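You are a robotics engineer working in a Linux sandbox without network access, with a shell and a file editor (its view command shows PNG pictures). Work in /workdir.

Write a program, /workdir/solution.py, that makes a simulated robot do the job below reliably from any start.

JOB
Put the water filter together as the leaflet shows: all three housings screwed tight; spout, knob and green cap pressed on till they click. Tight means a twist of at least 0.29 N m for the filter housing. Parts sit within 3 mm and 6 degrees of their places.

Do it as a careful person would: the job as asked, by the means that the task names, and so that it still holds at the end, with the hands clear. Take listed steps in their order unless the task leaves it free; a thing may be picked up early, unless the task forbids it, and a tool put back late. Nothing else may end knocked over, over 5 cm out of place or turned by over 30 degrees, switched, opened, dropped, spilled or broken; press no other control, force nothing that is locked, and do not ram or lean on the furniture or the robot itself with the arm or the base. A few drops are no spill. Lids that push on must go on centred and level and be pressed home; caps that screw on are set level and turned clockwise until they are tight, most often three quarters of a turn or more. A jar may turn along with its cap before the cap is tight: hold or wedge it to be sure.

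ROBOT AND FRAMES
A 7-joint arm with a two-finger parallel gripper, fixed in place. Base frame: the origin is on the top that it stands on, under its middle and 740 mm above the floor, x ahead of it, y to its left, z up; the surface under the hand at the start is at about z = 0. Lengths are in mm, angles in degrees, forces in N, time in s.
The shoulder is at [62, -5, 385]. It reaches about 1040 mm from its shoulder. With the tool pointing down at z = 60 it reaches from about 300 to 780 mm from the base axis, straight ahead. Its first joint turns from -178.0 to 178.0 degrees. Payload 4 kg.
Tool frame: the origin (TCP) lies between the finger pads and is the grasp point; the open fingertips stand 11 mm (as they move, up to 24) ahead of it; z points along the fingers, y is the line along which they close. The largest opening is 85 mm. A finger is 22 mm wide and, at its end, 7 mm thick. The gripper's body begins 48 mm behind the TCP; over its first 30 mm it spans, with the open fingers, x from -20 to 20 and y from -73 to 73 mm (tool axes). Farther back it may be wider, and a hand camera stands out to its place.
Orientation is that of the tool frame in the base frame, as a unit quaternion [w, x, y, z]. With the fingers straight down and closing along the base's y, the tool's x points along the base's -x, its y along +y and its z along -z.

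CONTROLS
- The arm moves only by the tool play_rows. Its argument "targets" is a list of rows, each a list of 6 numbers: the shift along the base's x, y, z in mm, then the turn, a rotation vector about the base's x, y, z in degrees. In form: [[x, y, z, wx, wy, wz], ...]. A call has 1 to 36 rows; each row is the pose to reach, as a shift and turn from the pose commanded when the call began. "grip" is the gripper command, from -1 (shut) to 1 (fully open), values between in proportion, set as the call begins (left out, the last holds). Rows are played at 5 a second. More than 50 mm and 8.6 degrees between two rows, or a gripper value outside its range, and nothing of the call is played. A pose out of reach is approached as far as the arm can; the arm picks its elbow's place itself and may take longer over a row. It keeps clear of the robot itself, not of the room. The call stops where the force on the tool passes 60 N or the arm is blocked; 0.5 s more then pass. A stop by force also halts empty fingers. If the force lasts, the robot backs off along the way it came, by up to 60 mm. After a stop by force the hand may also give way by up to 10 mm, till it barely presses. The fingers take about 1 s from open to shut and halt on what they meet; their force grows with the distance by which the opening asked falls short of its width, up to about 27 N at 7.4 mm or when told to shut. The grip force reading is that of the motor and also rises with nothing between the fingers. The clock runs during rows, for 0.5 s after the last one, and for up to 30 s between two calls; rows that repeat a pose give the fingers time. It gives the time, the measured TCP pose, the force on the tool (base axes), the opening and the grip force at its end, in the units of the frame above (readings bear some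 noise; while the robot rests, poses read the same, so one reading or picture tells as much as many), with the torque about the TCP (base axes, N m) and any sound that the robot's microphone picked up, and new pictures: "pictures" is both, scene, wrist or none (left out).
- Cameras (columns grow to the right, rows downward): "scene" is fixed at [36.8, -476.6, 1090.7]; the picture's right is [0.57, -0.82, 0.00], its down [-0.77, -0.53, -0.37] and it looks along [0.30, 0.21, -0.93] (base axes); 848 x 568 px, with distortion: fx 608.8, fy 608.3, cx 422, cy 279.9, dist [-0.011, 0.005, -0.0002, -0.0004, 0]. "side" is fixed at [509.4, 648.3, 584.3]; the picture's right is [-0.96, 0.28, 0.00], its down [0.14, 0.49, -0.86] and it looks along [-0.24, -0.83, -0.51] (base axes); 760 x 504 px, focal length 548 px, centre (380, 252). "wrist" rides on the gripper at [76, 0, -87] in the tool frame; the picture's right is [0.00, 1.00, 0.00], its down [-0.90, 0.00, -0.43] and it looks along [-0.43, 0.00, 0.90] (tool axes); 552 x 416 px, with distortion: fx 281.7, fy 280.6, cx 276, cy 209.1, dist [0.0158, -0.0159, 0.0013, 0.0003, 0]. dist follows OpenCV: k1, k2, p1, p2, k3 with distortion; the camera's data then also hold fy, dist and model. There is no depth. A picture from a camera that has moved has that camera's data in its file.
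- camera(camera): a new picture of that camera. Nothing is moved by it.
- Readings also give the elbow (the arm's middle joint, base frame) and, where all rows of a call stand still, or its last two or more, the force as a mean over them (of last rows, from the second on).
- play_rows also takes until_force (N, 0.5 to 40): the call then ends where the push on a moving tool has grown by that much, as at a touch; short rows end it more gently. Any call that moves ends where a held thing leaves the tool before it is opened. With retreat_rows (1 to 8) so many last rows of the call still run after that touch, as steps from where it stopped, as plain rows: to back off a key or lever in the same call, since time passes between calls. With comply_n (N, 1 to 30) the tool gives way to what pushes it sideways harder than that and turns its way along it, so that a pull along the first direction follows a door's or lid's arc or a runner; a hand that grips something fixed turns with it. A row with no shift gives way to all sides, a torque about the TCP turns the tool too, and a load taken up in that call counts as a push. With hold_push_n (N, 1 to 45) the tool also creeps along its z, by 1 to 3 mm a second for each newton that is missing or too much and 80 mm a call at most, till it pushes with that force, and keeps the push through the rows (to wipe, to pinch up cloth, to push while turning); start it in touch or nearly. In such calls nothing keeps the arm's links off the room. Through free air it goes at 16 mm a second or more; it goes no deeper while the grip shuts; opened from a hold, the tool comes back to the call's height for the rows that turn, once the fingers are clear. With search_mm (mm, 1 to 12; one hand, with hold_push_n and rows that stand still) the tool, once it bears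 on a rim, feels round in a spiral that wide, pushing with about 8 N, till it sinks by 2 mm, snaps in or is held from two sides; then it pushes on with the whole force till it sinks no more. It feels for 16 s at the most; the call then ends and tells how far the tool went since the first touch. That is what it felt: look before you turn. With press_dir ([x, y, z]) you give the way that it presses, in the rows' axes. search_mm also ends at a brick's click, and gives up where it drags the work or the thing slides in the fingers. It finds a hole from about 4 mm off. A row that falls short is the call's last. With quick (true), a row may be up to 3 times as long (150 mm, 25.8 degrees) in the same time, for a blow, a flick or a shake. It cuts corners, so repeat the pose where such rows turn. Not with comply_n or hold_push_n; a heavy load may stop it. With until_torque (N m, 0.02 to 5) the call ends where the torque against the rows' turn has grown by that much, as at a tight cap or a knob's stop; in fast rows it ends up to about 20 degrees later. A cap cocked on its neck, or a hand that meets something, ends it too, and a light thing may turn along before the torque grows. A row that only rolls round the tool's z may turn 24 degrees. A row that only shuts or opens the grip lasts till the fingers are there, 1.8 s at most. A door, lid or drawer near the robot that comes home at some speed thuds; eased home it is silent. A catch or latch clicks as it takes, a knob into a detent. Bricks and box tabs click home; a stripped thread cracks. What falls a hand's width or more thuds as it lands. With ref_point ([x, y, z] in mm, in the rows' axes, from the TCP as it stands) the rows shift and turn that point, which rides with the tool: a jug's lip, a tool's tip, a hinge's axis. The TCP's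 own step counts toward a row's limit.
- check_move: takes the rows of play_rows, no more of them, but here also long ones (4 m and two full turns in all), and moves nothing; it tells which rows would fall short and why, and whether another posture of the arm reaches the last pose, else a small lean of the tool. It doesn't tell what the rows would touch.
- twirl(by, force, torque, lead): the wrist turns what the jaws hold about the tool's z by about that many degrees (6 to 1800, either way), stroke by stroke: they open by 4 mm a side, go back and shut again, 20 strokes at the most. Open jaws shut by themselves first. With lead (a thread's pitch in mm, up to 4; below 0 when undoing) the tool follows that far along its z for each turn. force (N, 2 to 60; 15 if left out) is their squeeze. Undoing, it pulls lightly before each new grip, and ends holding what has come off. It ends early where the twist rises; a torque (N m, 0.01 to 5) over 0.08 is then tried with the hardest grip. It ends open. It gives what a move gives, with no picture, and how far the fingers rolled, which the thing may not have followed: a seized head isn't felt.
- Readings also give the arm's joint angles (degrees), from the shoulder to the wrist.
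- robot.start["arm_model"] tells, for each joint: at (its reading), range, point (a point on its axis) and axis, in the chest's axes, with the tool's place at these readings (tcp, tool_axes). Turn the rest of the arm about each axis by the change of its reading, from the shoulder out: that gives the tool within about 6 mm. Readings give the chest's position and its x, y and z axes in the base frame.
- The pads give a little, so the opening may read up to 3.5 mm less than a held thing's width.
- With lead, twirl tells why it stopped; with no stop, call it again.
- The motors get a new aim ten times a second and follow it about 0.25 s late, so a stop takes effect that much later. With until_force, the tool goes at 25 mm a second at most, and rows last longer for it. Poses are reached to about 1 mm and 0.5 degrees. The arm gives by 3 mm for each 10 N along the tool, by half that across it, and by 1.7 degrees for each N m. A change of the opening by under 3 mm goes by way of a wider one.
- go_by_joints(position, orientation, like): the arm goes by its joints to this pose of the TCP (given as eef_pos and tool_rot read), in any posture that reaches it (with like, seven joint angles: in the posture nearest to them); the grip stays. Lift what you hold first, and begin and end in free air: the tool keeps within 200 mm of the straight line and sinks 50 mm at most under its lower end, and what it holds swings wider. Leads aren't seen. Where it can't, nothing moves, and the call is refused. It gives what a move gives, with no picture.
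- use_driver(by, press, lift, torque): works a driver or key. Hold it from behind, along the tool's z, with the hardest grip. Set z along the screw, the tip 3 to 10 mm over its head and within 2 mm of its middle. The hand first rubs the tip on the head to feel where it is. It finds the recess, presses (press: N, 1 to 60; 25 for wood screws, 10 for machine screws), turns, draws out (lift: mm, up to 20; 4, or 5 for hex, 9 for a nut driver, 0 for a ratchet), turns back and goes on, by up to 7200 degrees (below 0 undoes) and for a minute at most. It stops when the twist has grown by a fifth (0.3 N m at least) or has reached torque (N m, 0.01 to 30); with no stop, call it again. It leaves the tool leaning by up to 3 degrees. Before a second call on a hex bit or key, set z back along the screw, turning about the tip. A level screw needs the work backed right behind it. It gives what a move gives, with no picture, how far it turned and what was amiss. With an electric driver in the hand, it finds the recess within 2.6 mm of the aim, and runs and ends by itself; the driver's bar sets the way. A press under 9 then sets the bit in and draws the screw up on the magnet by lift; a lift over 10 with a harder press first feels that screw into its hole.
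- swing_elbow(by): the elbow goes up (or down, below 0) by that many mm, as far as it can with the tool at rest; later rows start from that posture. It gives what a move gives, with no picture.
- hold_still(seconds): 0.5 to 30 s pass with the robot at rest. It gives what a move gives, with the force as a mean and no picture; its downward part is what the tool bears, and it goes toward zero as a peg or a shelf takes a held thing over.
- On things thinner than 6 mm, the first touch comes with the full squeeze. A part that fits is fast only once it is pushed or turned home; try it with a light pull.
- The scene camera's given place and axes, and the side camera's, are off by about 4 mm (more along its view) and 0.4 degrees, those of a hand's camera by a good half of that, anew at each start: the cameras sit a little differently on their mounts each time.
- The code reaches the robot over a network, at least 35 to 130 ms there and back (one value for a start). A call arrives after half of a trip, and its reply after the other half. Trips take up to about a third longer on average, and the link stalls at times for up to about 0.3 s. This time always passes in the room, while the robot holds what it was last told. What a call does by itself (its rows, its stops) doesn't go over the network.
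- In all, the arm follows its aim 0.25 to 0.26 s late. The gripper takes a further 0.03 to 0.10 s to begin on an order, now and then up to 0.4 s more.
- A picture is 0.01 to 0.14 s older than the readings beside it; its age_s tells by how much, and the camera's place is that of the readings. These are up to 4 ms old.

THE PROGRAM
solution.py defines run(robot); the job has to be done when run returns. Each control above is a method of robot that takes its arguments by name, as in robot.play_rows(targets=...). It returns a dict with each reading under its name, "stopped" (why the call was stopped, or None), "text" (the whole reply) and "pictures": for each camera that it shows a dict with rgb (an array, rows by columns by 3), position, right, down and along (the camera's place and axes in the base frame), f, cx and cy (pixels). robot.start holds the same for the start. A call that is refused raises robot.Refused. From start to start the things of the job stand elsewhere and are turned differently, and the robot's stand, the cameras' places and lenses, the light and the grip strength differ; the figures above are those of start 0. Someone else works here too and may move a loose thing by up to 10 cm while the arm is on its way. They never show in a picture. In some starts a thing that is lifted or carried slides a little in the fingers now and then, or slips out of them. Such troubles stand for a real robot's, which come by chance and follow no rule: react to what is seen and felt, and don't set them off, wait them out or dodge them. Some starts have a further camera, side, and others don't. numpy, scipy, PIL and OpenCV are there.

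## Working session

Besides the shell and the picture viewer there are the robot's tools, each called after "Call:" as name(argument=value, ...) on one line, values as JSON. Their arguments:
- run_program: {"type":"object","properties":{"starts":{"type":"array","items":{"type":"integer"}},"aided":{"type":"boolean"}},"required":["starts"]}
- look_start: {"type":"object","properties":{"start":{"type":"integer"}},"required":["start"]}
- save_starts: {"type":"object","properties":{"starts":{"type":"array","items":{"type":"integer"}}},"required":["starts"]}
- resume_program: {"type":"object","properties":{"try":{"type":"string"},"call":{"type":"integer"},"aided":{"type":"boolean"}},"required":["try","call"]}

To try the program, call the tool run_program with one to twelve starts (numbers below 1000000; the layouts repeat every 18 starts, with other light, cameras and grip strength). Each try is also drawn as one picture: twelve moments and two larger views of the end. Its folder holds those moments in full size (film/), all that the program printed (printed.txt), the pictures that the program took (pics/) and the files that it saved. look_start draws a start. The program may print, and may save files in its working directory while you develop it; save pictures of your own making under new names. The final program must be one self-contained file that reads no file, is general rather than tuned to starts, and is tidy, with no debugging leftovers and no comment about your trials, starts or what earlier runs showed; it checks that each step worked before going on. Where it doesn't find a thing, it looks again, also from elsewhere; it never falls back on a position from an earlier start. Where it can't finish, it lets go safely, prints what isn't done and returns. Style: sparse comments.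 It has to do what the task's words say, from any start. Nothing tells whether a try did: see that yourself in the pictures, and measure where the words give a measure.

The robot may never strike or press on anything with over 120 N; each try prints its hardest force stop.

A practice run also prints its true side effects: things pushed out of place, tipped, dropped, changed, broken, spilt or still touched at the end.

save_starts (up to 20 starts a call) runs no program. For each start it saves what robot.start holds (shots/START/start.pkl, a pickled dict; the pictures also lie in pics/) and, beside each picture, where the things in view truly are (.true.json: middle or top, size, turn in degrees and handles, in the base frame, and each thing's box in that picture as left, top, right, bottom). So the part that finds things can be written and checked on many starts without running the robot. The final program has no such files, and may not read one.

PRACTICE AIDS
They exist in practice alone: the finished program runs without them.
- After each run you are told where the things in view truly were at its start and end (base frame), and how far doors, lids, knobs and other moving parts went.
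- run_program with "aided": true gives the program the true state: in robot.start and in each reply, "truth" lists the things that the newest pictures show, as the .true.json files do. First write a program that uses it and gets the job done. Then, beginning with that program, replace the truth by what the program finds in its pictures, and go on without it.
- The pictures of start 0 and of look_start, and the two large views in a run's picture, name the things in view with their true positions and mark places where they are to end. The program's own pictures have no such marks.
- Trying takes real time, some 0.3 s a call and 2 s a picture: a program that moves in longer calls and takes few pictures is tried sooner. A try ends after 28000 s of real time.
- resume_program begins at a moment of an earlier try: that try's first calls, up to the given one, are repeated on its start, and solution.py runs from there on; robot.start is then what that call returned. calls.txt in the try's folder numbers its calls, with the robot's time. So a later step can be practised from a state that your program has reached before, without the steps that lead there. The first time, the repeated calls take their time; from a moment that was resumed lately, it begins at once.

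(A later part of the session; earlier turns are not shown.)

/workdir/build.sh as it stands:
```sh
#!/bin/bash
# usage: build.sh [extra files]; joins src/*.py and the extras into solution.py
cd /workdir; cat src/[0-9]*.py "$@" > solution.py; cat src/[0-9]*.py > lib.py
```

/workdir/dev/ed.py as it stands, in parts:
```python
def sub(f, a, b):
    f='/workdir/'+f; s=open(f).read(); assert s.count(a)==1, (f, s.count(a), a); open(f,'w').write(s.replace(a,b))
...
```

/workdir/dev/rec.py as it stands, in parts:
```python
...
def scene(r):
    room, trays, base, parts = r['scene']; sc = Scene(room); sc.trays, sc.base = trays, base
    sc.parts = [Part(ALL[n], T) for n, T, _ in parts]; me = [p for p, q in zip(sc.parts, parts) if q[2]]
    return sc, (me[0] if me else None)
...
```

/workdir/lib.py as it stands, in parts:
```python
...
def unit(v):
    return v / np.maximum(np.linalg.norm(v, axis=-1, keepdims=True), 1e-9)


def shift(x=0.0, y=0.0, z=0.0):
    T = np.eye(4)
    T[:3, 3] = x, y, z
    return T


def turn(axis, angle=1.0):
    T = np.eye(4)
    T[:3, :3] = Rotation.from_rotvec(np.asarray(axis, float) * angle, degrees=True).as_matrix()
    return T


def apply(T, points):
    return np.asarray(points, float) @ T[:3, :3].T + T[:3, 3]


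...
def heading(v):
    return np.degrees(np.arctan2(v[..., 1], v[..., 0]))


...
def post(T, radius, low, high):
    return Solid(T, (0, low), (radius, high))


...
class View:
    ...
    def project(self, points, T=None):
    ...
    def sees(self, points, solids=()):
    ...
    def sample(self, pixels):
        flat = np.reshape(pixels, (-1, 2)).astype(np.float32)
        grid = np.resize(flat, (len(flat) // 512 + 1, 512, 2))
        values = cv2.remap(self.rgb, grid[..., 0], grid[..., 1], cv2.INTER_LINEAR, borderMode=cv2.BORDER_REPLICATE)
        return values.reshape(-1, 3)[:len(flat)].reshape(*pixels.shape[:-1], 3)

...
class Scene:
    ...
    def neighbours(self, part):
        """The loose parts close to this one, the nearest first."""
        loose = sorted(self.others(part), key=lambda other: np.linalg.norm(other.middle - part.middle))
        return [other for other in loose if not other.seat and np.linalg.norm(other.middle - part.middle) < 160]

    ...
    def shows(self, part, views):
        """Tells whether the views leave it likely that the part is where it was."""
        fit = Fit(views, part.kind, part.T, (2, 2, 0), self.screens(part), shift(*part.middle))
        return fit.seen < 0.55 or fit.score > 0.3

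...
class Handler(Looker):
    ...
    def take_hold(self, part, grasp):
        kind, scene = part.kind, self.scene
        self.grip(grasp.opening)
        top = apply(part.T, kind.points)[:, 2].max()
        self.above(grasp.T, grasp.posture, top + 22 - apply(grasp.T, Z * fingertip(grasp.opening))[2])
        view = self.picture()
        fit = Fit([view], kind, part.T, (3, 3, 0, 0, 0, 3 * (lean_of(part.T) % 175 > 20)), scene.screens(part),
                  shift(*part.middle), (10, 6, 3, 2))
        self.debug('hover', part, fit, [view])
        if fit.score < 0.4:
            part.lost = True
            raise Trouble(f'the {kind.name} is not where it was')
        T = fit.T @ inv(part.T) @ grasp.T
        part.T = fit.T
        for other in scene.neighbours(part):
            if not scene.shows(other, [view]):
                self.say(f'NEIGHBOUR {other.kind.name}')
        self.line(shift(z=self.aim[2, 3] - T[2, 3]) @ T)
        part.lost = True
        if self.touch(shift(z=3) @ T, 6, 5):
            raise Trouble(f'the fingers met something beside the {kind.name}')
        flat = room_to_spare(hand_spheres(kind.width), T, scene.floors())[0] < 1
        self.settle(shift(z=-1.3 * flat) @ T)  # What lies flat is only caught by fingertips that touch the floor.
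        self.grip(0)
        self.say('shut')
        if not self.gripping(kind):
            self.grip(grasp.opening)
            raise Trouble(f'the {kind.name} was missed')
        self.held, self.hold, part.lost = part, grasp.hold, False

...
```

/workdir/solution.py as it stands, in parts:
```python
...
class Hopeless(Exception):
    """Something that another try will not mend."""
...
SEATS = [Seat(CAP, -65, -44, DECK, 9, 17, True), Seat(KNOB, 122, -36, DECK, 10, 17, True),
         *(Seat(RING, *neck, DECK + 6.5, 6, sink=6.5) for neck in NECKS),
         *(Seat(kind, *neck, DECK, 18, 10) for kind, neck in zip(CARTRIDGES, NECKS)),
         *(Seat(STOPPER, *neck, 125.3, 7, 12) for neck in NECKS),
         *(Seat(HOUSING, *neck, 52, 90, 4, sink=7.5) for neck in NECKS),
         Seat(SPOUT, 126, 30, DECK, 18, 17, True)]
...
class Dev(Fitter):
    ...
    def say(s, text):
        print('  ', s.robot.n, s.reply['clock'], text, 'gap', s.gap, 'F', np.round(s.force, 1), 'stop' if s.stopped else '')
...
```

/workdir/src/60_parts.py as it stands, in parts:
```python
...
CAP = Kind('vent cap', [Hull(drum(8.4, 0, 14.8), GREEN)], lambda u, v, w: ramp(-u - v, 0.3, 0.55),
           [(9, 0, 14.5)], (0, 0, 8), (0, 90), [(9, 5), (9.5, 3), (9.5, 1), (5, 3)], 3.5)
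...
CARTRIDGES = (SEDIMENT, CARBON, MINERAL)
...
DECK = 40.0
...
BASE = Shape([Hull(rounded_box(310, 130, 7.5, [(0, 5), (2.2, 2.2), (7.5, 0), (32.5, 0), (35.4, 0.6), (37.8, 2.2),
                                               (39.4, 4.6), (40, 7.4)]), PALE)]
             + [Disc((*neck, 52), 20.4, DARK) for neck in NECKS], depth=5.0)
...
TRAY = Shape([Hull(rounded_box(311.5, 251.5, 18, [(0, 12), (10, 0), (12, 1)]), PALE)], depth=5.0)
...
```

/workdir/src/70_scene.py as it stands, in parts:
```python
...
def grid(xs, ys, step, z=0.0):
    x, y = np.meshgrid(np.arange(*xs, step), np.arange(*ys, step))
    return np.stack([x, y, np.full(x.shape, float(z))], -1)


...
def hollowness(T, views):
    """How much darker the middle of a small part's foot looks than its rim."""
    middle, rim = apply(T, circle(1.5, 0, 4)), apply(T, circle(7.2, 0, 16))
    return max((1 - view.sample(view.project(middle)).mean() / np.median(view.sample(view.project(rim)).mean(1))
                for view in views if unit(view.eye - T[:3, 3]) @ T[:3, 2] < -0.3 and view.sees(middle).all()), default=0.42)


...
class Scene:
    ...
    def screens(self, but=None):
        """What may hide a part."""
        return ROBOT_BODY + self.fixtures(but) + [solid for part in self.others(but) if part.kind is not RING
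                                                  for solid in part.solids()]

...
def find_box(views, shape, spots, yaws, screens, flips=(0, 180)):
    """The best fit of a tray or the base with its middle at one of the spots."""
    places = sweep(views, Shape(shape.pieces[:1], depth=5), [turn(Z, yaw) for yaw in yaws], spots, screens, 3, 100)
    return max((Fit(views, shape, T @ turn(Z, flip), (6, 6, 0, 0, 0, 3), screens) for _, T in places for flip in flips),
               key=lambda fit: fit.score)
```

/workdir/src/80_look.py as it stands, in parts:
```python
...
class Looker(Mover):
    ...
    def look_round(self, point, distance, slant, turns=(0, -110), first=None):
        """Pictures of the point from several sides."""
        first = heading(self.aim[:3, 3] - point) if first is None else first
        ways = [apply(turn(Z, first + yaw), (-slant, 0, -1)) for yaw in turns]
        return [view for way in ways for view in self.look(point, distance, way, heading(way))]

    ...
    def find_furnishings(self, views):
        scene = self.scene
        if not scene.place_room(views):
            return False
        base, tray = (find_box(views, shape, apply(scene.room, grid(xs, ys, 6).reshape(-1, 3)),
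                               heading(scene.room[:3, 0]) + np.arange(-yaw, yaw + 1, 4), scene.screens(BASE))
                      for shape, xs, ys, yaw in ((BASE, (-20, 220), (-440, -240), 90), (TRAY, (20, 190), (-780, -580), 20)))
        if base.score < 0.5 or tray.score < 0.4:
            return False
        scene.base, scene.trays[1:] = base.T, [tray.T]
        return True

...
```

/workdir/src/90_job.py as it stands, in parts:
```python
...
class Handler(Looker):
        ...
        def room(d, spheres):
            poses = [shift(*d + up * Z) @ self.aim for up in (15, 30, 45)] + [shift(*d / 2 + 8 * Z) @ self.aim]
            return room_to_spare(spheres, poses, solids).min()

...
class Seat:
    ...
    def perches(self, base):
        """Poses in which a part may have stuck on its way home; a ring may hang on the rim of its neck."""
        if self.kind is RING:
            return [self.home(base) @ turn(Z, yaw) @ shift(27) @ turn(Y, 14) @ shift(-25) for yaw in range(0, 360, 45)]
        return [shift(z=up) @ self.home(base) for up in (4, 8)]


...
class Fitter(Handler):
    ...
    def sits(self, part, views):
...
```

```bash
cd /workdir && cp -r src old/src_027 && python3 - <<'E'
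import re
p='src/90_job.py'; s=open(p).read()
s=s.replace("""        for other in scene.neighbours(part):
            if not scene.shows(other, [view]):
                self.say(f'NEIGHBOUR {other.kind.name}')
""","")
open(p,'w').write(s)
E
cat > final.sh <<'E'
#!/bin/bash
cd /workdir; cat src/[0-9]*.py > lib.py
grep -v -E '^\s*(self\.(debug|say)\(|self\.p = p$)' lib.py > solution.py
python3 -m py_compile solution.py && awk 'length > 120 {print FILENAME": "FNR": "length}' solution.py; python3 -m pyflakes solution.py 2>/dev/null; wc -l solution.py
E
chmod +x final.sh; ./final.sh; awk 'length > 120 {print FNR": "$0}' solution.py; cat dev/drops.py; ls runs | tail -12
```

```text
solution.py: 732: 121
solution.py: 800: 123
solution.py: 815: 124
solution.py: 953: 124
solution.py: 1073: 124
solution.py: 1140: 123
solution.py: 1567: 123
1737 solution.py
732:                post(shift(126, 30), 5, DECK, 58), post(shift(122, -36), 3, DECK, 50), post(shift(-65, -44), 5, DECK, 49),
800:     yaws = [0] if lean % 180 == 0 else np.arange(0, 180 if kind in (CAP, *CARTRIDGES) else 360, min(15, 600 / kind.height))
815:                 for view in views if unit(view.eye - T[:3, 3]) @ T[:3, 2] < -0.3 and view.sees(middle).all()), default=0.42)
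953:             turns = [T @ turn(X, a) @ turn(Y, b / 2) @ turn(Z, 1.5 * c) for a in angles for b in (-8, 0, 8) for c in angles]
1073:                       for shape, xs, ys, yaw in ((BASE, (-20, 220), (-440, -240), 90), (TRAY, (20, 190), (-780, -580), 20)))
1140:         """Looks closely at a part to learn how it lies, on a floor or at one of the perches. Tells whether it is there."""
1567:         if 'pop' in self.sounds or not (self.sits(part, views) or self.sits(part, self.look_round(part.middle, 230, 0.6))):
"""one line per drop: where, what was found, and the troubles after it"""
import sys, re
for d in sys.argv[1:]:
    print('==', d); out = ''; name = ''
    for l in open(d + '/log.txt'):
        l = re.sub(r'\s+', ' ', l).strip()
        if m := re.match(r'([A-Z ]+) \d+ [\d.]+$', l): name = m[1][:4]
        if l.startswith('DROP'): print(out); out = name + ' ' + l[5:].replace(' lean 0', '') + ':'
        elif m := re.match(r'inspect (\w+).*lean (\d+) worth ([\d.]+)(.*err \[([^\]]*)\] true tilt (\d+))?', l):
            e = max(abs(float(x)) for x in m[5].split()) if m[5] else -1
            if e > 3 or e < 0 or float(m[3]) < .45 or abs(int(m[2]) - 90) < 80: out += f' {m[1][:3]}(w{m[3][1:]} L{m[2]}/{m[6]} e{e:.0f})'
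        elif 'MOVE' in l: out += ' mv'
        elif 'DOUBT' in l: out += ' DOUBT-' + l.split()[3][:4]
        elif l.startswith('Trying') and 'test drop' not in l: out += ' !' + l[17:].replace('the ', '')[:34]
        elif l.startswith('SKIP') or l.startswith('FAIL'): out += ' **' + l[:70]
        elif l.startswith('seated'): out += ' ok'
    print(out)
024_start1808
024_start1813
024_start1814
025_start1805
026_start1813
026_start1814
026_start1818
026_start1820
027_start1822
027_start1824
027_start1831
027_start1832
```

```bash
cd /workdir && cat dev/ed.py && python3 - <<'E'
from dev.ed import sub
sub('src/60_parts.py', """               post(shift(126, 30), 5, DECK, 58), post(shift(122, -36), 3, DECK, 50), post(shift(-65, -44), 5, DECK, 49),
""", """               post(shift(126, 30), 5, DECK, 58), post(shift(122, -36), 3, DECK, 50),
               post(shift(-65, -44), 5, DECK, 49),
""")
sub('src/70_scene.py', """    yaws = [0] if lean % 180 == 0 else np.arange(0, 180 if kind in (CAP, *CARTRIDGES) else 360, min(15, 600 / kind.height))
""", """    period = 180 if kind in (CAP, *CARTRIDGES) else 360
    yaws = [0] if lean % 180 == 0 else np.arange(0, period, min(15, 600 / kind.height))
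""")
sub('src/70_scene.py', """    return max((1 - view.sample(view.project(middle)).mean() / np.median(view.sample(view.project(rim)).mean(1))
                for view in views if unit(view.eye - T[:3, 3]) @ T[:3, 2] < -0.3 and view.sees(middle).all()), default=0.42)
""", """    facing = [view for view in views if unit(view.eye - T[:3, 3]) @ T[:3, 2] < -0.3 and view.sees(middle).all()]
    return max((1 - view.sample(view.project(middle)).mean() / np.median(view.sample(view.project(rim)).mean(1))
                for view in facing), default=0.42)
""")
sub('src/70_scene.py', """            turns = [T @ turn(X, a) @ turn(Y, b / 2) @ turn(Z, 1.5 * c) for a in angles for b in (-8, 0, 8) for c in angles]
""", """            turns = [T @ turn(X, a) @ turn(Y, b) @ turn(Z, 1.5 * c) for a in angles for b in (-4, 0, 4) for c in angles]
""")
sub('src/80_look.py', """        base, tray = (find_box(views, shape, apply(scene.room, grid(xs, ys, 6).reshape(-1, 3)),
                               heading(scene.room[:3, 0]) + np.arange(-yaw, yaw + 1, 4), scene.screens(BASE))
                      for shape, xs, ys, yaw in ((BASE, (-20, 220), (-440, -240), 90), (TRAY, (20, 190), (-780, -580), 20)))
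""", """        areas = (BASE, (-20, 220), (-440, -240), 90), (TRAY, (20, 190), (-780, -580), 20)
        base, tray = (find_box(views, shape, apply(scene.room, grid(xs, ys, 6).reshape(-1, 3)),
                               heading(scene.room[:3, 0]) + np.arange(-yaw, yaw + 1, 4), scene.screens(BASE))
                      for shape, xs, ys, yaw in areas)
""")
sub('src/80_look.py', """Looks closely at a part to learn how it lies, on a floor or at one of the perches. Tells whether it is there.""",
"""Looks closely at how a part lies, on a floor or at one of the perches. Tells whether it is there.""")
sub('src/90_job.py', """        if 'pop' in self.sounds or not (self.sits(part, views) or self.sits(part, self.look_round(part.middle, 230, 0.6))):
""", """        sits = self.sits(part, views) or self.sits(part, self.look_round(part.middle, 230, 0.6))
        if 'pop' in self.sounds or not sits:
""")
E
./final.sh
```

```text
def sub(f, a, b):
    f='/workdir/'+f; s=open(f).read(); assert s.count(a)==1, (f, s.count(a), a); open(f,'w').write(s.replace(a,b))
def cut(f, a, b, new):
    f='/workdir/'+f; s=open(f).read(); assert s.count(a)==1, (f, s.count(a), a); i=s.index(a); j=s.index(b,i) if b else len(s); open(f,'w').write(s[:i]+new+s[j:])
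1742 solution.py
```

Call:
run_program(starts=[5401,5402,5403,5404,5405,5406])

```text
start 5401: the program ran to its end; ended at 1153 s after 388 calls; force stops 0; side effects: none; picture: runs/028_start5401/film.png
truly, at the start (base frame, mm): water filter base middle [363.0, -123.0, 29.0], turned -95.0 degrees; sealing ring middle [219.0, 276.0, 14.0], turned -90.0 degrees; sediment cartridge middle [457.0, 229.0, 50.0], turned 75.0 degrees; cartridge stopper middle [75.0, 314.0, 8.0], turned -57.0 degrees; sealing ring middle [219.0, 195.0, 14.0], turned -90.0 degrees; carbon cartridge middle [441.0, 139.0, 50.0], turned -100.0 degrees; cartridge stopper middle [373.0, 83.0, 13.0], turned -158.0 degrees; sealing ring middle [219.0, 114.0, 14.0], turned -90.0 degrees; mineral cartridge middle [385.0, 280.0, 50.0], turned 21.0 degrees; cartridge stopper middle [312.0, 227.0, 12.0], turned -100.0 degrees; filter housing middle [408.0, -363.0, 64.0], turned -11.0 degrees; filter housing middle [186.0, -500.0, 64.0], turned 95.0 degrees; filter housing middle [394.0, -463.0, 64.0], turned -60.0 degrees; filter spout middle [269.0, -424.0, 74.0], turned -90.0 degrees; flow knob middle [191.0, -284.0, 10.0], turned -71.0 degrees; vent cap middle [525.0, -472.0, 7.0], turned -119.0 degrees
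truly, at the end (base frame, mm): water filter base middle [357.0, -122.0, 29.0], turned -95.0 degrees; sealing ring middle [370.0, -14.0, 42.0], turned -155.0 degrees; sediment cartridge middle [371.0, -15.0, 86.0], turned 40.0 degrees; cartridge stopper middle [363.0, -101.0, 133.0], turned -71.0 degrees; sealing ring middle [363.0, -101.0, 42.0], turned -124.0 degrees; carbon cartridge middle [364.0, -100.0, 86.0], turned -115.0 degrees; cartridge stopper middle [357.0, -185.0, 133.0], turned -172.0 degrees; sealing ring middle [356.0, -186.0, 42.0], turned -142.0 degrees; mineral cartridge middle [357.0, -186.0, 86.0], turned 17.0 degrees; cartridge stopper middle [371.0, -15.0, 133.0], turned -104.0 degrees; filter housing middle [370.0, -15.0, 103.0], turned -16.0 degrees; filter housing middle [356.0, -186.0, 103.0], turned 166.0 degrees; filter housing middle [363.0, -101.0, 103.0], turned 14.0 degrees; filter spout middle [364.0, -277.0, 111.0], turned -95.0 degrees; flow knob middle [301.0, -240.0, 51.0], turned -56.0 degrees; vent cap middle [309.0, -53.0, 47.0], turned -114.0 degrees
The water filter is put together.

start 5402: the program ran to its end; ended at 1134 s after 403 calls; force stops 0; side effects: none; picture: runs/028_start5402/film.png
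truly, at the start (base frame, mm): water filter base middle [322.0, 131.0, 29.0], turned -95.0 degrees; sealing ring middle [219.0, 576.0, 14.0], turned -90.0 degrees; sediment cartridge middle [519.0, 492.0, 46.0], turned -57.0 degrees; cartridge stopper middle [540.0, 420.0, 8.0], turned -16.0 degrees; sealing ring middle [219.0, 495.0, 14.0], turned -90.0 degrees; carbon cartridge middle [404.0, 501.0, 50.0], turned -132.0 degrees; cartridge stopper middle [455.0, 215.0, 8.0], turned 155.0 degrees; sealing ring middle [219.0, 414.0, 14.0], turned -90.0 degrees; mineral cartridge middle [406.0, 589.0, 50.0], turned 123.0 degrees; cartridge stopper middle [70.0, 610.0, 8.0], turned -160.0 degrees; filter housing middle [372.0, -178.0, 64.0], turned 8.0 degrees; filter housing middle [540.0, -116.0, 60.0], turned -126.0 degrees; filter housing middle [383.0, -98.0, 64.0], turned -91.0 degrees; filter spout middle [305.0, -155.0, 74.0], turned -90.0 degrees; flow knob middle [257.0, -175.0, 14.0], turned -123.0 degrees; vent cap middle [252.0, -231.0, 11.0], turned -124.0 degrees
truly, at the end (base frame, mm): water filter base middle [323.0, 131.0, 29.0], turned -96.0 degrees; sealing ring middle [321.0, 66.0, 42.0], turned -78.0 degrees; sediment cartridge middle [338.0, 238.0, 86.0], turned -133.0 degrees; cartridge stopper middle [321.0, 67.0, 133.0], turned -71.0 degrees; sealing ring middle [329.0, 153.0, 42.0], turned -55.0 degrees; carbon cartridge middle [329.0, 153.0, 86.0], turned -117.0 degrees; cartridge stopper middle [329.0, 153.0, 133.0], turned 180.0 degrees; sealing ring middle [338.0, 239.0, 42.0], turned -95.0 degrees; mineral cartridge middle [320.0, 67.0, 86.0], turned 127.0 degrees; cartridge stopper middle [338.0, 238.0, 133.0], turned -165.0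 degrees; filter housing middle [329.0, 153.0, 103.0], turned 73.0 degrees; filter housing middle [321.0, 67.0, 103.0], turned -137.0 degrees; filter housing middle [338.0, 238.0, 103.0], turned -94.0 degrees; filter spout middle [328.0, -24.0, 111.0], turned -95.0 degrees; flow knob middle [266.0, 14.0, 51.0], turned 43.0 degrees; vent cap middle [276.0, 201.0, 47.0], turned -16.0 degrees
The water filter is put together.

start 5403: the program ran to its end; ended at 1219 s after 413 calls; force stops 0; side effects: none; picture: runs/028_start5403/film.png
truly, at the start (base frame, mm): water filter base middle [309.0, -108.0, 29.0], turned -137.0 degrees; sealing ring middle [562.0, 252.0, 14.0], turned -135.0 degrees; sediment cartridge middle [517.0, -120.0, 46.0], turned 165.0 degrees; cartridge stopper middle [442.0, 368.0, 8.0], turned 74.0 degrees; sealing ring middle [505.0, 195.0, 14.0], turned -135.0 degrees; carbon cartridge middle [560.0, 18.0, 50.0], turned -121.0 degrees; cartridge stopper middle [796.0, -25.0, 8.0], turned 113.0 degrees; sealing ring middle [448.0, 137.0, 14.0], turned -135.0 degrees; mineral cartridge middle [684.0, -72.0, 46.0], turned 125.0 degrees; cartridge stopper middle [665.0, 148.0, 12.0], turned -100.0 degrees; filter housing middle [12.0, -240.0, 64.0], turned 105.0 degrees; filter housing middle [-35.0, -471.0, 60.0], turned 98.0 degrees; filter housing middle [225.0, -550.0, 60.0], turned -83.0 degrees; filter spout middle [94.0, -303.0, 74.0], turned -133.0 degrees; flow knob middle [150.0, -237.0, 14.0], turned 53.0 degrees; vent cap middle [102.0, -354.0, 11.0], turned -90.0 degrees
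truly, at the end (base frame, mm): water filter base middle [308.0, -108.0, 29.0], turned -137.0 degrees; sealing ring middle [264.0, -154.0, 42.0], turned 174.0 degrees; sediment cartridge middle [390.0, -38.0, 86.0], turned 148.0 degrees; cartridge stopper middle [391.0, -38.0, 133.0], turned -23.0 degrees; sealing ring middle [327.0, -96.0, 42.0], turned -167.0 degrees; carbon cartridge middle [327.0, -97.0, 86.0], turned -178.0 degrees; cartridge stopper middle [327.0, -96.0, 133.0], turned -164.0 degrees; sealing ring middle [390.0, -38.0, 42.0], turned 131.0 degrees; mineral cartridge middle [264.0, -154.0, 86.0], turned 127.0 degrees; cartridge stopper middle [264.0, -155.0, 133.0], turned -99.0 degrees; filter housing middle [264.0, -155.0, 103.0], turned -165.0 degrees; filter housing middle [327.0, -96.0, 103.0], turned -149.0 degrees; filter housing middle [391.0, -38.0, 103.0], turned -90.0 degrees; filter spout middle [209.0, -227.0, 111.0], turned -137.0 degrees; flow knob middle [187.0, -157.0, 51.0], turned -14.0 degrees; vent cap middle [320.0, -25.0, 47.0], turned -68.0 degrees
The water filter is put together.

start 5404: the program ran to its end; ended at 1176 s after 413 calls; force stops 0; side effects: none; picture: runs/028_start5404/film.png
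truly, at the start (base frame, mm): water filter base middle [317.0, -138.0, 29.0], turned -86.0 degrees; sealing ring middle [219.0, 276.0, 14.0], turned -90.0 degrees; sediment cartridge middle [370.0, 200.0, 50.0], turned -117.0 degrees; cartridge stopper middle [401.0, 290.0, 12.0], turned -59.0 degrees; sealing ring middle [219.0, 195.0, 14.0], turned -90.0 degrees; carbon cartridge middle [444.0, 3.0, 46.0], turned -32.0 degrees; cartridge stopper middle [450.0, -170.0, 8.0], turned 72.0 degrees; sealing ring middle [219.0, 114.0, 14.0], turned -90.0 degrees; mineral cartridge middle [563.0, 132.0, 46.0], turned 115.0 degrees; cartridge stopper middle [296.0, 289.0, 12.0], turned -173.0 degrees; filter housing middle [545.0, -434.0, 60.0], turned 165.0 degrees; filter housing middle [281.0, -536.0, 64.0], turned 11.0 degrees; filter housing middle [560.0, -520.0, 60.0], turned -170.0 degrees; filter spout middle [284.0, -444.0, 74.0], turned -86.0 degrees; flow knob middle [324.0, -636.0, 10.0], turned 160.0 degrees; vent cap middle [389.0, -531.0, 11.0], turned 163.0 degrees
truly, at the end (base frame, mm): water filter base middle [312.0, -139.0, 29.0], turned -86.0 degrees; sealing ring middle [309.0, -31.0, 42.0], turned -146.0 degrees; sediment cartridge middle [309.0, -31.0, 86.0], turned -129.0 degrees; cartridge stopper middle [315.0, -117.0, 133.0], turned -103.0 degrees; sealing ring middle [315.0, -117.0, 42.0], turned -162.0 degrees; carbon cartridge middle [316.0, -117.0, 86.0], turned -38.0 degrees; cartridge stopper middle [310.0, -32.0, 133.0], turned 66.0 degrees; sealing ring middle [322.0, -203.0, 42.0], turned -125.0 degrees; mineral cartridge middle [322.0, -202.0, 86.0], turned 89.0 degrees; cartridge stopper middle [321.0, -202.0, 133.0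], turned 32.0 degrees; filter housing middle [315.0, -117.0, 103.0], turned 142.0 degrees; filter housing middle [310.0, -31.0, 103.0], turned -2.0 degrees; filter housing middle [321.0, -203.0, 103.0], turned 162.0 degrees; filter spout middle [343.0, -291.0, 111.0], turned -86.0 degrees; flow knob middle [275.0, -264.0, 51.0], turned -166.0 degrees; vent cap middle [255.0, -78.0, 47.0], turned 90.0 degrees
The water filter is put together.

start 5405: the program ran to its end; ended at 1153 s after 404 calls; force stops 0; side effects: none; picture: runs/028_start5405/film.png
truly, at the start (base frame, mm): water filter base middle [360.0, 31.0, 29.0], turned -91.0 degrees; sealing ring middle [219.0, 476.0, 14.0], turned -90.0 degrees; sediment cartridge middle [234.0, 220.0, 46.0], turned 160.0 degrees; cartridge stopper middle [359.0, 400.0, 12.0], turned 12.0 degrees; sealing ring middle [219.0, 395.0, 14.0], turned -90.0 degrees; carbon cartridge middle [318.0, 332.0, 50.0], turned -157.0 degrees; cartridge stopper middle [518.0, 368.0, 8.0], turned 155.0 degrees; sealing ring middle [219.0, 314.0, 14.0], turned -90.0 degrees; mineral cartridge middle [443.0, 227.0, 46.0], turned 142.0 degrees; cartridge stopper middle [151.0, 453.0, 8.0], turned -51.0 degrees; filter housing middle [407.0, -216.0, 64.0], turned -4.0 degrees; filter housing middle [412.0, -336.0, 64.0], turned -75.0 degrees; filter housing middle [575.0, -232.0, 60.0], turned -163.0 degrees; filter spout middle [305.0, -255.0, 74.0], turned -90.0 degrees; flow knob middle [256.0, -474.0, 10.0], turned 119.0 degrees; vent cap middle [97.0, -307.0, 7.0], turned -155.0 degrees
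truly, at the end (base frame, mm): water filter base middle [359.0, 32.0, 29.0], turned -91.0 degrees; sealing ring middle [361.0, -33.0, 42.0], turned -92.0 degrees; sediment cartridge middle [365.0, 140.0, 86.0], turned 127.0 degrees; cartridge stopper middle [363.0, -32.0, 133.0], turned -99.0 degrees; sealing ring middle [363.0, 54.0, 42.0], turned -102.0 degrees; carbon cartridge middle [364.0, 54.0, 86.0], turned -179.0 degrees; cartridge stopper middle [365.0, 140.0, 133.0], turned 94.0 degrees; sealing ring middle [366.0, 139.0, 42.0], turned -172.0 degrees; mineral cartridge middle [363.0, -32.0, 86.0], turned 130.0 degrees; cartridge stopper middle [364.0, 54.0, 133.0], turned -173.0 degrees; filter housing middle [366.0, 140.0, 103.0], turned 96.0 degrees; filter housing middle [364.0, 54.0, 103.0], turned -48.0 degrees; filter housing middle [362.0, -32.0, 103.0], turned -160.0 degrees; filter spout middle [377.0, -122.0, 111.0], turned -91.0 degrees; flow knob middle [311.0, -89.0, 51.0], turned -62.0 degrees; vent cap middle [307.0, 98.0, 47.0], turned -105.0 degrees
Trying again, as the knob is held awkwardly.
The water filter is put together.

start 5406: the program ran to its end; ended at 1176 s after 404 calls; force stops 0; side effects: none; picture: runs/028_start5406/film.png
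truly, at the start (base frame, mm): water filter base middle [277.0, 265.0, 29.0], turned 90.0 degrees; sealing ring middle [219.0, 676.0, 14.0], turned -90.0 degrees; sediment cartridge middle [390.0, 519.0, 50.0], turned -171.0 degrees; cartridge stopper middle [534.0, 634.0, 8.0], turned 105.0 degrees; sealing ring middle [219.0, 595.0, 14.0], turned -90.0 degrees; carbon cartridge middle [426.0, 281.0, 46.0], turned 163.0 degrees; cartridge stopper middle [375.0, 628.0, 12.0], turned 34.0 degrees; sealing ring middle [219.0, 514.0, 14.0], turned -90.0 degrees; mineral cartridge middle [13.0, 666.0, 46.0], turned 7.0 degrees; cartridge stopper middle [434.0, 578.0, 12.0], turned -71.0 degrees; filter housing middle [411.0, -25.0, 64.0], turned -171.0 degrees; filter housing middle [223.0, -172.0, 64.0], turned -102.0 degrees; filter housing middle [263.0, -255.0, 60.0], turned -11.0 degrees; filter spout middle [321.0, -79.0, 74.0], turned -88.0 degrees; flow knob middle [399.0, 81.0, 10.0], turned 175.0 degrees; vent cap middle [431.0, -132.0, 11.0], turned 44.0 degrees
truly, at the end (base frame, mm): water filter base middle [277.0, 265.0, 29.0], turned 90.0 degrees; sealing ring middle [272.0, 328.0, 42.0], turned 180.0 degrees; sediment cartridge middle [272.0, 157.0, 86.0], turned 99.0 degrees; cartridge stopper middle [273.0, 329.0, 133.0], turned 45.0 degrees; sealing ring middle [272.0, 242.0, 42.0], turned 179.0 degrees; carbon cartridge middle [272.0, 243.0, 86.0], turned 154.0 degrees; cartridge stopper middle [272.0, 243.0, 133.0], turned -26.0 degrees; sealing ring middle [272.0, 158.0, 42.0], turned -81.0 degrees; mineral cartridge middle [273.0, 329.0, 86.0], turned -93.0 degrees; cartridge stopper middle [272.0, 156.0, 133.0], turned 179.0 degrees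; filter housing middle [272.0, 157.0, 103.0], turned -142.0 degrees; filter housing middle [273.0, 329.0, 103.0], turned -112.0 degrees; filter housing middle [272.0, 243.0, 103.0], turned 178.0 degrees; filter spout middle [258.0, 418.0, 111.0], turned 89.0 degrees; flow knob middle [323.0, 387.0, 51.0], turned -115.0 degrees; vent cap middle [330.0, 199.0, 49.0], turned 102.0 degrees
The water filter is put together.
```

```bash
cd /workdir && ls runs/028_start5406 && grep -n -i -E "snap|click|pop|crack|thud" runs/028_start5406/calls.txt | cut -c1-300 | head -20; sed -n 30,50p runs/028_start5406/calls.txt | cut -c1-260
```

```text
calls.txt
film
film.png
pics
printed.txt
solution.py
30 79.4 s play_rows
31 80.8 s play_rows
32 82.1 s play_rows
33 84.4 s go_by_joints
34 86.4 s go_by_joints
35 88.4 s go_by_joints
36 88.5 s camera
37 91.9 s play_rows
38 94.2 s play_rows
39 96.5 s play_rows
40 100.6 s play_rows
41 101.7 s play_rows
42 102.9 s play_rows
43 103.0 s camera
44 104.9 s go_by_joints
45 105.0 s camera
46 109.7 s go_by_joints
47 109.9 s camera
48 112.6 s go_by_joints
49 114.9 s go_by_joints
50 114.9 s camera
```

View /workdir/runs/028_start5406/film.png

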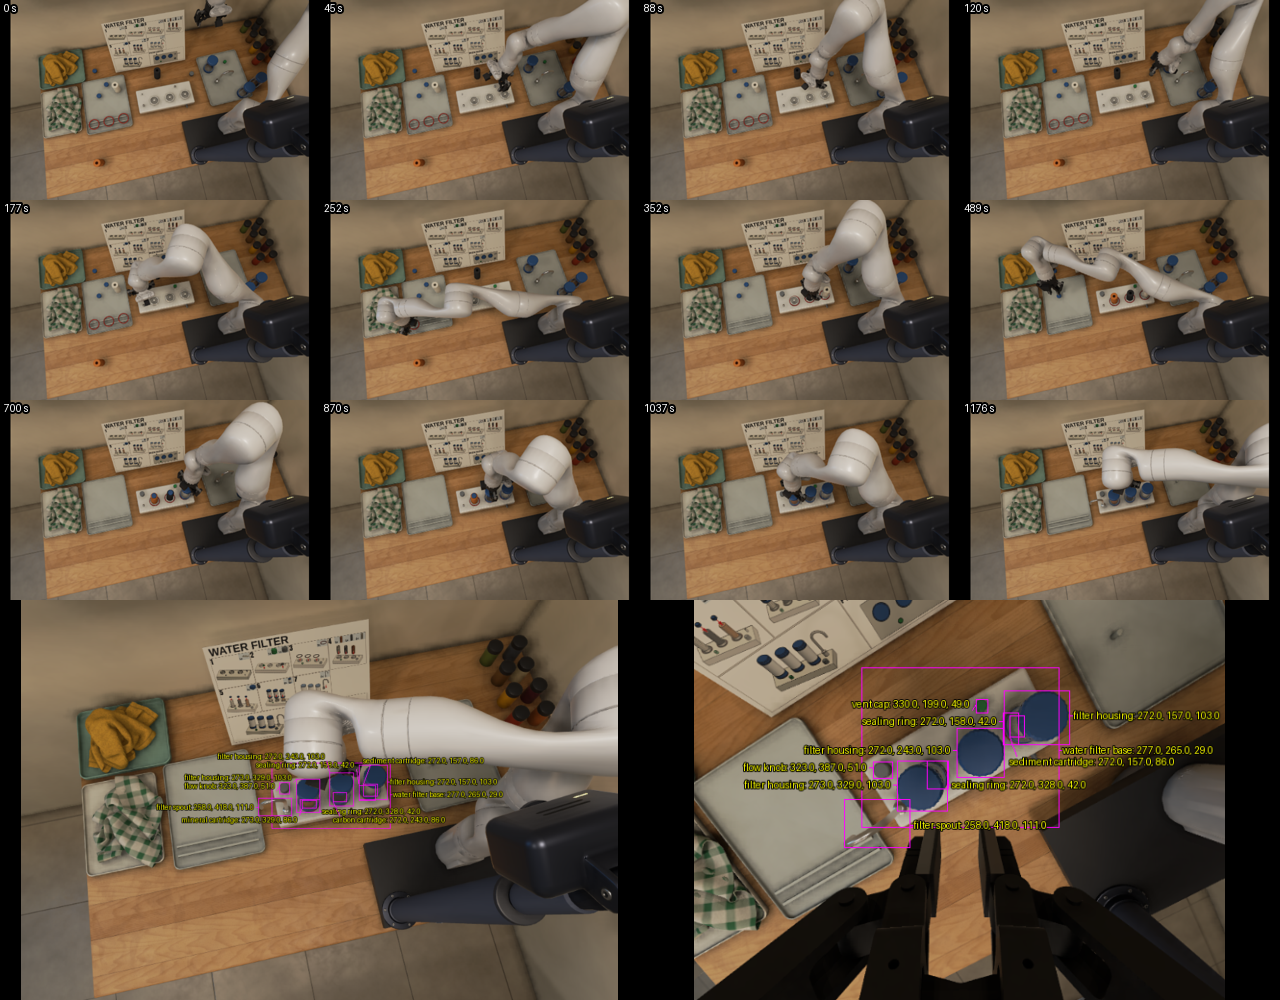

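```bash
cd /workdir && cp solution.py old/final_028.py && cat > dev/first.py <<'E'

class Test(Dev):
    def advance(s, seat):
        if seat is SEATS[2]: raise Hopeless('test over')
        return super().advance(seat)
    def say(s, text):
        super().say(text)
        for t in s.robot.truth or []:
            if 'vent' in t['name'] or 'knob' in t['name']: print('      ', t['name'], t['centre'], t.get('tilt'))
E
./build.sh dev/hook.py dev/first.py; grep -h -i -E "vent" runs/02[0-3]*/log.txt | grep seated | cut -c1-200 | head -40
```

```text
   seated vent cap [103] score 0.99 seen 1.0 p [-0.2  0.1 -0.2  0.   0.   0. ] lean 0  err [-0.2  0.8  0. ] true tilt 0
   seated vent cap [44] score 0.90 seen 1.0 p [0.1 0.  0.5 0.  0.  0. ] lean 0  err [-0.3  0.4  0.7] true tilt 0
   seated vent cap [101] score 0.98 seen 1.0 p [ 0.1 -0.   0.2  0.   0.   0. ] lean 0  err [0.1 0.3 0.4] true tilt 0
   seated vent cap [42] score 0.97 seen 1.0 p [ 0.1 -0.2 -0.4  0.   0.   0. ] lean 0  err [-0.9  0.3 -0.2] true tilt 0
   seated vent cap [64] score 1.00 seen 1.0 p [ 0.   0.2 -0.2  0.   0.   0. ] lean 0  err [-0.1 -0.8  0.1] true tilt 0
   seated vent cap [40] score 0.88 seen 1.0 p [-0.3 -0.2 -0.   0.   0.   0. ] lean 0  err [ 0.8 -0.   0.2] true tilt 0
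   seated vent cap [42] score 0.97 seen 1.0 p [0.  0.3 0.1 0.  0.  0. ] lean 0  err [0.4 0.4 0.4] true tilt 0
   seated vent cap [42] score 0.99 seen 0.8 p [-0.   0.4 -0.5  0.   0.   0. ] lean 0  err [ 0.6 -0.2 -0.2] true tilt 0
   seated vent cap [44] score 0.98 seen 1.0 p [ 0.2  0.2 -0.2  0.   0.   0. ] lean 0  err [-0.1 -0.8  0. ] true tilt 0
   seated vent cap [109] score 1.00 seen 1.0 p [ 0.1 -0.5 -0.1  0.   0.   0. ] lean 0  err [0.2 0.  0.1] true tilt 0
   seated vent cap [107] score 1.00 seen 1.0 p [-0.3 -0.1  0.4  0.   0.   0. ] lean 0  err [-0.7 -0.8  0.6] true tilt 0
```

Call:
run_program(starts=[5406], aided=true)

```text
start 5406: the program ran to its end; ended at 188 s after 80 calls; force stops 0; side effects: none; picture: runs/029_start5406/film.png
truly, at the start (base frame, mm): water filter base middle [277.0, 265.0, 29.0], turned 90.0 degrees; sealing ring middle [219.0, 676.0, 14.0], turned -90.0 degrees; sediment cartridge middle [390.0, 519.0, 50.0], turned -171.0 degrees; cartridge stopper middle [534.0, 634.0, 8.0], turned 105.0 degrees; sealing ring middle [219.0, 595.0, 14.0], turned -90.0 degrees; carbon cartridge middle [426.0, 281.0, 46.0], turned 163.0 degrees; cartridge stopper middle [375.0, 628.0, 12.0], turned 34.0 degrees; sealing ring middle [219.0, 514.0, 14.0], turned -90.0 degrees; mineral cartridge middle [13.0, 666.0, 46.0], turned 7.0 degrees; cartridge stopper middle [434.0, 578.0, 12.0], turned -71.0 degrees; filter housing middle [411.0, -25.0, 64.0], turned -171.0 degrees; filter housing middle [223.0, -172.0, 64.0], turned -102.0 degrees; filter housing middle [263.0, -255.0, 60.0], turned -11.0 degrees; filter spout middle [321.0, -79.0, 74.0], turned -88.0 degrees; flow knob middle [399.0, 81.0, 10.0], turned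 175.0 degrees; vent cap middle [431.0, -132.0, 11.0], turned 44.0 degrees
truly, at the end (base frame, mm): water filter base middle [277.0, 265.0, 29.0], turned 90.0 degrees; sealing ring middle [219.0, 676.0, 14.0], turned -90.0 degrees; sediment cartridge middle [390.0, 519.0, 50.0], turned -171.0 degrees; cartridge stopper middle [534.0, 634.0, 8.0], turned 105.0 degrees; sealing ring middle [219.0, 595.0, 14.0], turned -90.0 degrees; carbon cartridge middle [426.0, 281.0, 46.0], turned 163.0 degrees; cartridge stopper middle [375.0, 628.0, 12.0], turned 34.0 degrees; sealing ring middle [219.0, 514.0, 14.0], turned -90.0 degrees; mineral cartridge middle [13.0, 666.0, 46.0], turned 7.0 degrees; cartridge stopper middle [434.0, 578.0, 12.0], turned -71.0 degrees; filter housing middle [411.0, -25.0, 64.0], turned -171.0 degrees; filter housing middle [223.0, -172.0, 64.0], turned -102.0 degrees; filter housing middle [263.0, -255.0, 60.0], turned -11.0 degrees; filter spout middle [321.0, -79.0, 74.0], turned -88.0 degrees; flow knob middle [324.0, 387.0, 51.0], turned -115.0 degrees; vent cap middle [331.0, 199.0, 49.0], turned 110.0 degrees
Giving up, as test over. Not fitted: ring, ring, ring, sediment cartridge, carbon cartridge, mineral cartridge, stopper, stopper, stopper, housing, housing, housing, spout 80 calls; 0 troubles
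```

```bash
cd /workdir && cat runs/029_start5406/log.txt | cut -c1-220; ls runs/029_start5406/pics | head -50
```

```text
survey 50.4 mount [-0.7  0.1 -2.3] [-0.08  0.21  0.15] bias [ 0.3  0.5 -0. ] missing []
VENT CAP 22 50.4
   hover vent cap [26] score 0.92 seen 1.0 p [-0.   0.7  0.   0.   0.   0. ] lean 0  err [-0.2  0.1  0.2] true tilt 0
   31 85.2 shut gap 17.8 F [ 0.  -0.1 -0.2] 
       flow knob [399.0, 81.0, 10.0] 0
       vent cap [430.0, -132.0, 12.0] 1
   held vent cap [36] score 0.75 seen 1.0 p [-0.9 -0.2 -0.1  0.   0.   0. ] lean 0 same 0.60 err [-0.9 -0.5 -0.9] true tilt 1
   base base [36] score 0.88 seen 0.5 p [-0.3 -0.1  0.   0.   0.  -0. ] lean 0 
   38 98.5 lowered 3: [-0.1 -0.8  7.5] gap 17.8 F [0.  0.4 0.8] stop
       flow knob [399.0, 81.0, 10.0] 0
       vent cap [331.0, 198.0, 55.0] 1
   ~ 39 play_rows stopped in row 8: it sank and bears again, or is held from two sides; the commanded pose is now the measured one 
   39 101.1 felt: [0.  0.1 0.5] gap 17.8 F [-1.   1.3  4.7] stop
       flow knob [399.0, 81.0, 10.0] 0
       vent cap [331.0, 199.0, 49.0] 6
   40 106.0 lowered 17: [ 0.1 -0.4 -2.9] gap 17.8 F [-0.2  0.1  5.3] stop
       flow knob [399.0, 81.0, 10.0] 0
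       vent cap [331.0, 200.0, 48.0] 0
   ~ 41 play_rows None snap
   45 116.7 lowered 25: [-0.1 -0.5  1. ] gap 0.2 F [0.  0.3 1. ] stop
       flow knob [399.0, 81.0, 10.0] 0
       vent cap [331.0, 199.0, 49.0] 0
   seated vent cap [47] score 0.99 seen 1.0 p [-0.5 -0.1  1.2  0.   0.   0. ] lean 0  err [-0.8  0.1 -0.6] true tilt 0
KNOB 47 117.9
   inspect knob [49, 51, 54, 56] score 0.85 seen 4.0 p [ 0.3 -2.5  0.   0.   0.   0. ] lean 0 worth 0.70  err [-0.9 -0.1  0. ] true tilt 0
   hover knob [60] score 0.85 seen 1.0 p [ 0.1 -0.2  0.   0.   0.   0. ] lean 0  err [-0.9 -0.3  0. ] true tilt 0
   64 158.0 shut gap 25.7 F [-0.2  0.1 -0.1] 
       flow knob [398.0, 81.0, 10.0] 0
       vent cap [331.0, 199.0, 49.0] 0
   held knob [68] score 0.89 seen 0.8 p [ 0.8 -0.2 -0.7  0.   0.   0. ] lean 0 same 0.86 err [-1.5 -1.   1.3] true tilt 0
   base base [68] score 0.98 seen 0.3 p [-0.2 -0.2  0.   0.   0.  -0.1] lean 0 
   ~ 73 play_rows stopped in row 13: the force on the tool changed by as much as was asked; the commanded pose now lies on the row's line, as far along as the tool got snap
   73 177.9 lowered 3: [-0.1 -0.2  0.9] gap 25.7 F [-1.3 -0.3 -0.6] stop
       flow knob [324.0, 387.0, 51.0] 0
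       vent cap [331.0, 199.0, 49.0] 0
   74 182.1 lowered 17: [-0.1 -0.3  0.8] gap 25.7 F [-0.3  0.8 -0.1] stop
       flow knob [324.0, 387.0, 51.0] 0
       vent cap [331.0, 199.0, 49.0] 0
   seated knob [77] score 0.91 seen 1.0 p [-0.6  0.3  1.4  0.   0.   0. ] lean 0  err [-0.8 -1.   0.4] true tilt 0
Giving up, as test over. Not fitted: ring, ring, ring, sediment cartridge, carbon cartridge, mineral cartridge, stopper, stopper, stopper, housing, housing, housing, spout
000_scene.json
000_scene.png
000_side.json
000_side.png
000_wrist.json
000_wrist.png
003_wrist.json
003_wrist.png
004_scene.json
004_scene.png
006_wrist.json
006_wrist.png
009_wrist.json
009_wrist.png
011_wrist.json
011_wrist.png
013_wrist.json
013_wrist.png
016_wrist.json
016_wrist.png
020_wrist.json
020_wrist.png
023_wrist.json
023_wrist.png
025_wrist.json
025_wrist.png
028_wrist.json
028_wrist.png
034_wrist.json
034_wrist.png
047_wrist.json
047_wrist.png
061_wrist.json
061_wrist.png
063_wrist.json
063_wrist.png
066_wrist.json
066_wrist.png
069_wrist.json
069_wrist.png
072_wrist.json
072_wrist.png
077_wrist.json
077_wrist.png
087_wrist.json
087_wrist.png
098_wrist.json
098_wrist.png
101_wrist.json
101_wrist.png
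```

```bash
cd /workdir && sed -n 36,48p runs/029_start5406/calls.txt; cat > solution.py <<'E'
import numpy as np
def run(robot):
    def show(tag, r):
        print(tag, r['eef_pos'], r['tool_rot'], 'F', r['ft_force'], r['finger_gap'], r['stopped'], r.get('heard'), [(t['centre'], t['tilt']) for t in r.get('truth', []) if 'vent' in t['name']])
    show('start', robot.start)
    r = robot.play_rows(targets=[[0,0,0,0,0,0]]*3, grip=-0.2, pictures='wrist'); show('open', r)
    p = np.array(r['eef_pos'])
    d = np.array([330.5, 199.2, 69.5]) - p
    r = robot.play_rows(targets=[[d[0], d[1], d[2]*k/8, 0,0,0] for k in range(0,9)], until_force=6, pictures='wrist'); show('down', r)
    r = robot.play_rows(targets=[[0,0,0,0,0,0]]*3, grip=-1, pictures='wrist'); show('shut', r)
    for k in range(8):
        r = robot.play_rows(targets=[[0,0,0.6,0,0,0],[0,0,0.6,0,0,0],[0,0,0.6,0,0,0]], pictures='wrist'); show('pull', r)
E
```

```text
36 92.9 s camera
37 96.4 s play_rows
38 98.5 s play_rows
39 101.1 s play_rows
40 106.0 s play_rows
41 107.7 s play_rows
42 108.8 s play_rows
43 110.2 s play_rows
44 111.4 s play_rows
45 116.7 s play_rows
46 117.9 s play_rows
47 117.9 s camera
48 119.9 s go_by_joints
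```

Call:
resume_program(try="029_start5406", call=46, aided=true)

```text
start 5406: the program ran to its end; ended at 134 s after 11 calls; force stops 0; side effects: wf vent is still touched; picture: runs/030_start5406/film.png
truly, at the start (base frame, mm): water filter base middle [277.0, 265.0, 29.0], turned 90.0 degrees; sealing ring middle [219.0, 676.0, 14.0], turned -90.0 degrees; sediment cartridge middle [390.0, 519.0, 50.0], turned -171.0 degrees; cartridge stopper middle [534.0, 634.0, 8.0], turned 105.0 degrees; sealing ring middle [219.0, 595.0, 14.0], turned -90.0 degrees; carbon cartridge middle [426.0, 281.0, 46.0], turned 163.0 degrees; cartridge stopper middle [375.0, 628.0, 12.0], turned 34.0 degrees; sealing ring middle [219.0, 514.0, 14.0], turned -90.0 degrees; mineral cartridge middle [13.0, 666.0, 46.0], turned 7.0 degrees; cartridge stopper middle [434.0, 578.0, 12.0], turned -71.0 degrees; filter housing middle [411.0, -25.0, 64.0], turned -171.0 degrees; filter housing middle [223.0, -172.0, 64.0], turned -102.0 degrees; filter housing middle [263.0, -255.0, 60.0], turned -11.0 degrees; filter spout middle [321.0, -79.0, 74.0], turned -88.0 degrees; flow knob middle [399.0, 81.0, 10.0], turned 175.0 degrees; vent cap middle [431.0, -132.0, 11.0], turned 44.0 degrees
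truly, at the end (base frame, mm): water filter base middle [277.0, 265.0, 29.0], turned 90.0 degrees; sealing ring middle [219.0, 676.0, 14.0], turned -90.0 degrees; sediment cartridge middle [390.0, 519.0, 50.0], turned -171.0 degrees; cartridge stopper middle [534.0, 634.0, 8.0], turned 105.0 degrees; sealing ring middle [219.0, 595.0, 14.0], turned -90.0 degrees; carbon cartridge middle [426.0, 281.0, 46.0], turned 163.0 degrees; cartridge stopper middle [375.0, 628.0, 12.0], turned 34.0 degrees; sealing ring middle [219.0, 514.0, 14.0], turned -90.0 degrees; mineral cartridge middle [13.0, 666.0, 46.0], turned 7.0 degrees; cartridge stopper middle [434.0, 578.0, 12.0], turned -71.0 degrees; filter housing middle [411.0, -25.0, 64.0], turned -171.0 degrees; filter housing middle [223.0, -172.0, 64.0], turned -102.0 degrees; filter housing middle [263.0, -255.0, 60.0], turned -11.0 degrees; filter spout middle [321.0, -79.0, 74.0], turned -88.0 degrees; flow knob middle [399.0, 81.0, 10.0], turned 175.0 degrees; vent cap middle [331.0, 199.0, 53.0], turned 109.0 degrees
start [330.4, 200.1, 125.2] [0.003, 0.425, 0.905, 0.001] F [0.2, 0.1, -0.8] 0.0 None None [([331.0, 199.0, 49.0], 0)]
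open [330.5, 199.9, 125.3] [0.003, 0.425, 0.905, -0.002] F [0.0, -0.4, -0.3] 34.1 None None [([331.0, 199.0, 49.0], 0)]
down [329.2, 198.6, 68.3] [0.004, 0.425, 0.905, -0.002] F [-0.8, -0.4, 0.1] 34.1 None None [([331.0, 199.0, 49.0], 0)]
shut [330.6, 199.3, 68.5] [0.004, 0.425, 0.905, 0.0] F [1.8, 1.7, -0.4] 17.6 None None [([331.0, 199.0, 49.0], 0)]
pull [330.6, 199.3, 68.4] [0.003, 0.425, 0.905, -0.001] F [2.2, 1.9, 0.8] 17.6 None None [([331.0, 199.0, 49.0], 0)]
pull [330.6, 199.3, 68.5] [0.003, 0.425, 0.905, -0.001] F [1.4, 2.9, -2.5] 17.6 None None [([331.0, 199.0, 49.0], 0)]
pull [330.5, 199.0, 70.3] [0.002, 0.424, 0.906, -0.001] F [0.5, 2.9, 0.3] 17.6 None pop [([331.0, 199.0, 50.0], 0)]
pull [330.5, 199.0, 70.4] [0.002, 0.424, 0.906, -0.001] F [-0.1, 2.4, -0.3] 17.6 None None [([331.0, 199.0, 50.0], 0)]
pull [330.5, 199.0, 71.4] [0.003, 0.425, 0.905, -0.002] F [-0.3, 1.1, -0.2] 17.6 None None [([330.0, 199.0, 51.0], 0)]
pull [330.7, 199.1, 71.5] [0.003, 0.425, 0.905, -0.002] F [0.2, 0.5, -0.1] 17.6 None None [([331.0, 199.0, 51.0], 0)]
pull [330.6, 199.3, 72.4] [0.003, 0.425, 0.905, -0.002] F [-0.7, 0.2, 0.1] 17.6 None None [([331.0, 199.0, 52.0], 0)]
pull [330.5, 199.0, 73.5] [0.004, 0.425, 0.905, -0.001] F [-0.7, 2.1, 0.0] 17.6 None None [([331.0, 199.0, 53.0], 0)]
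```

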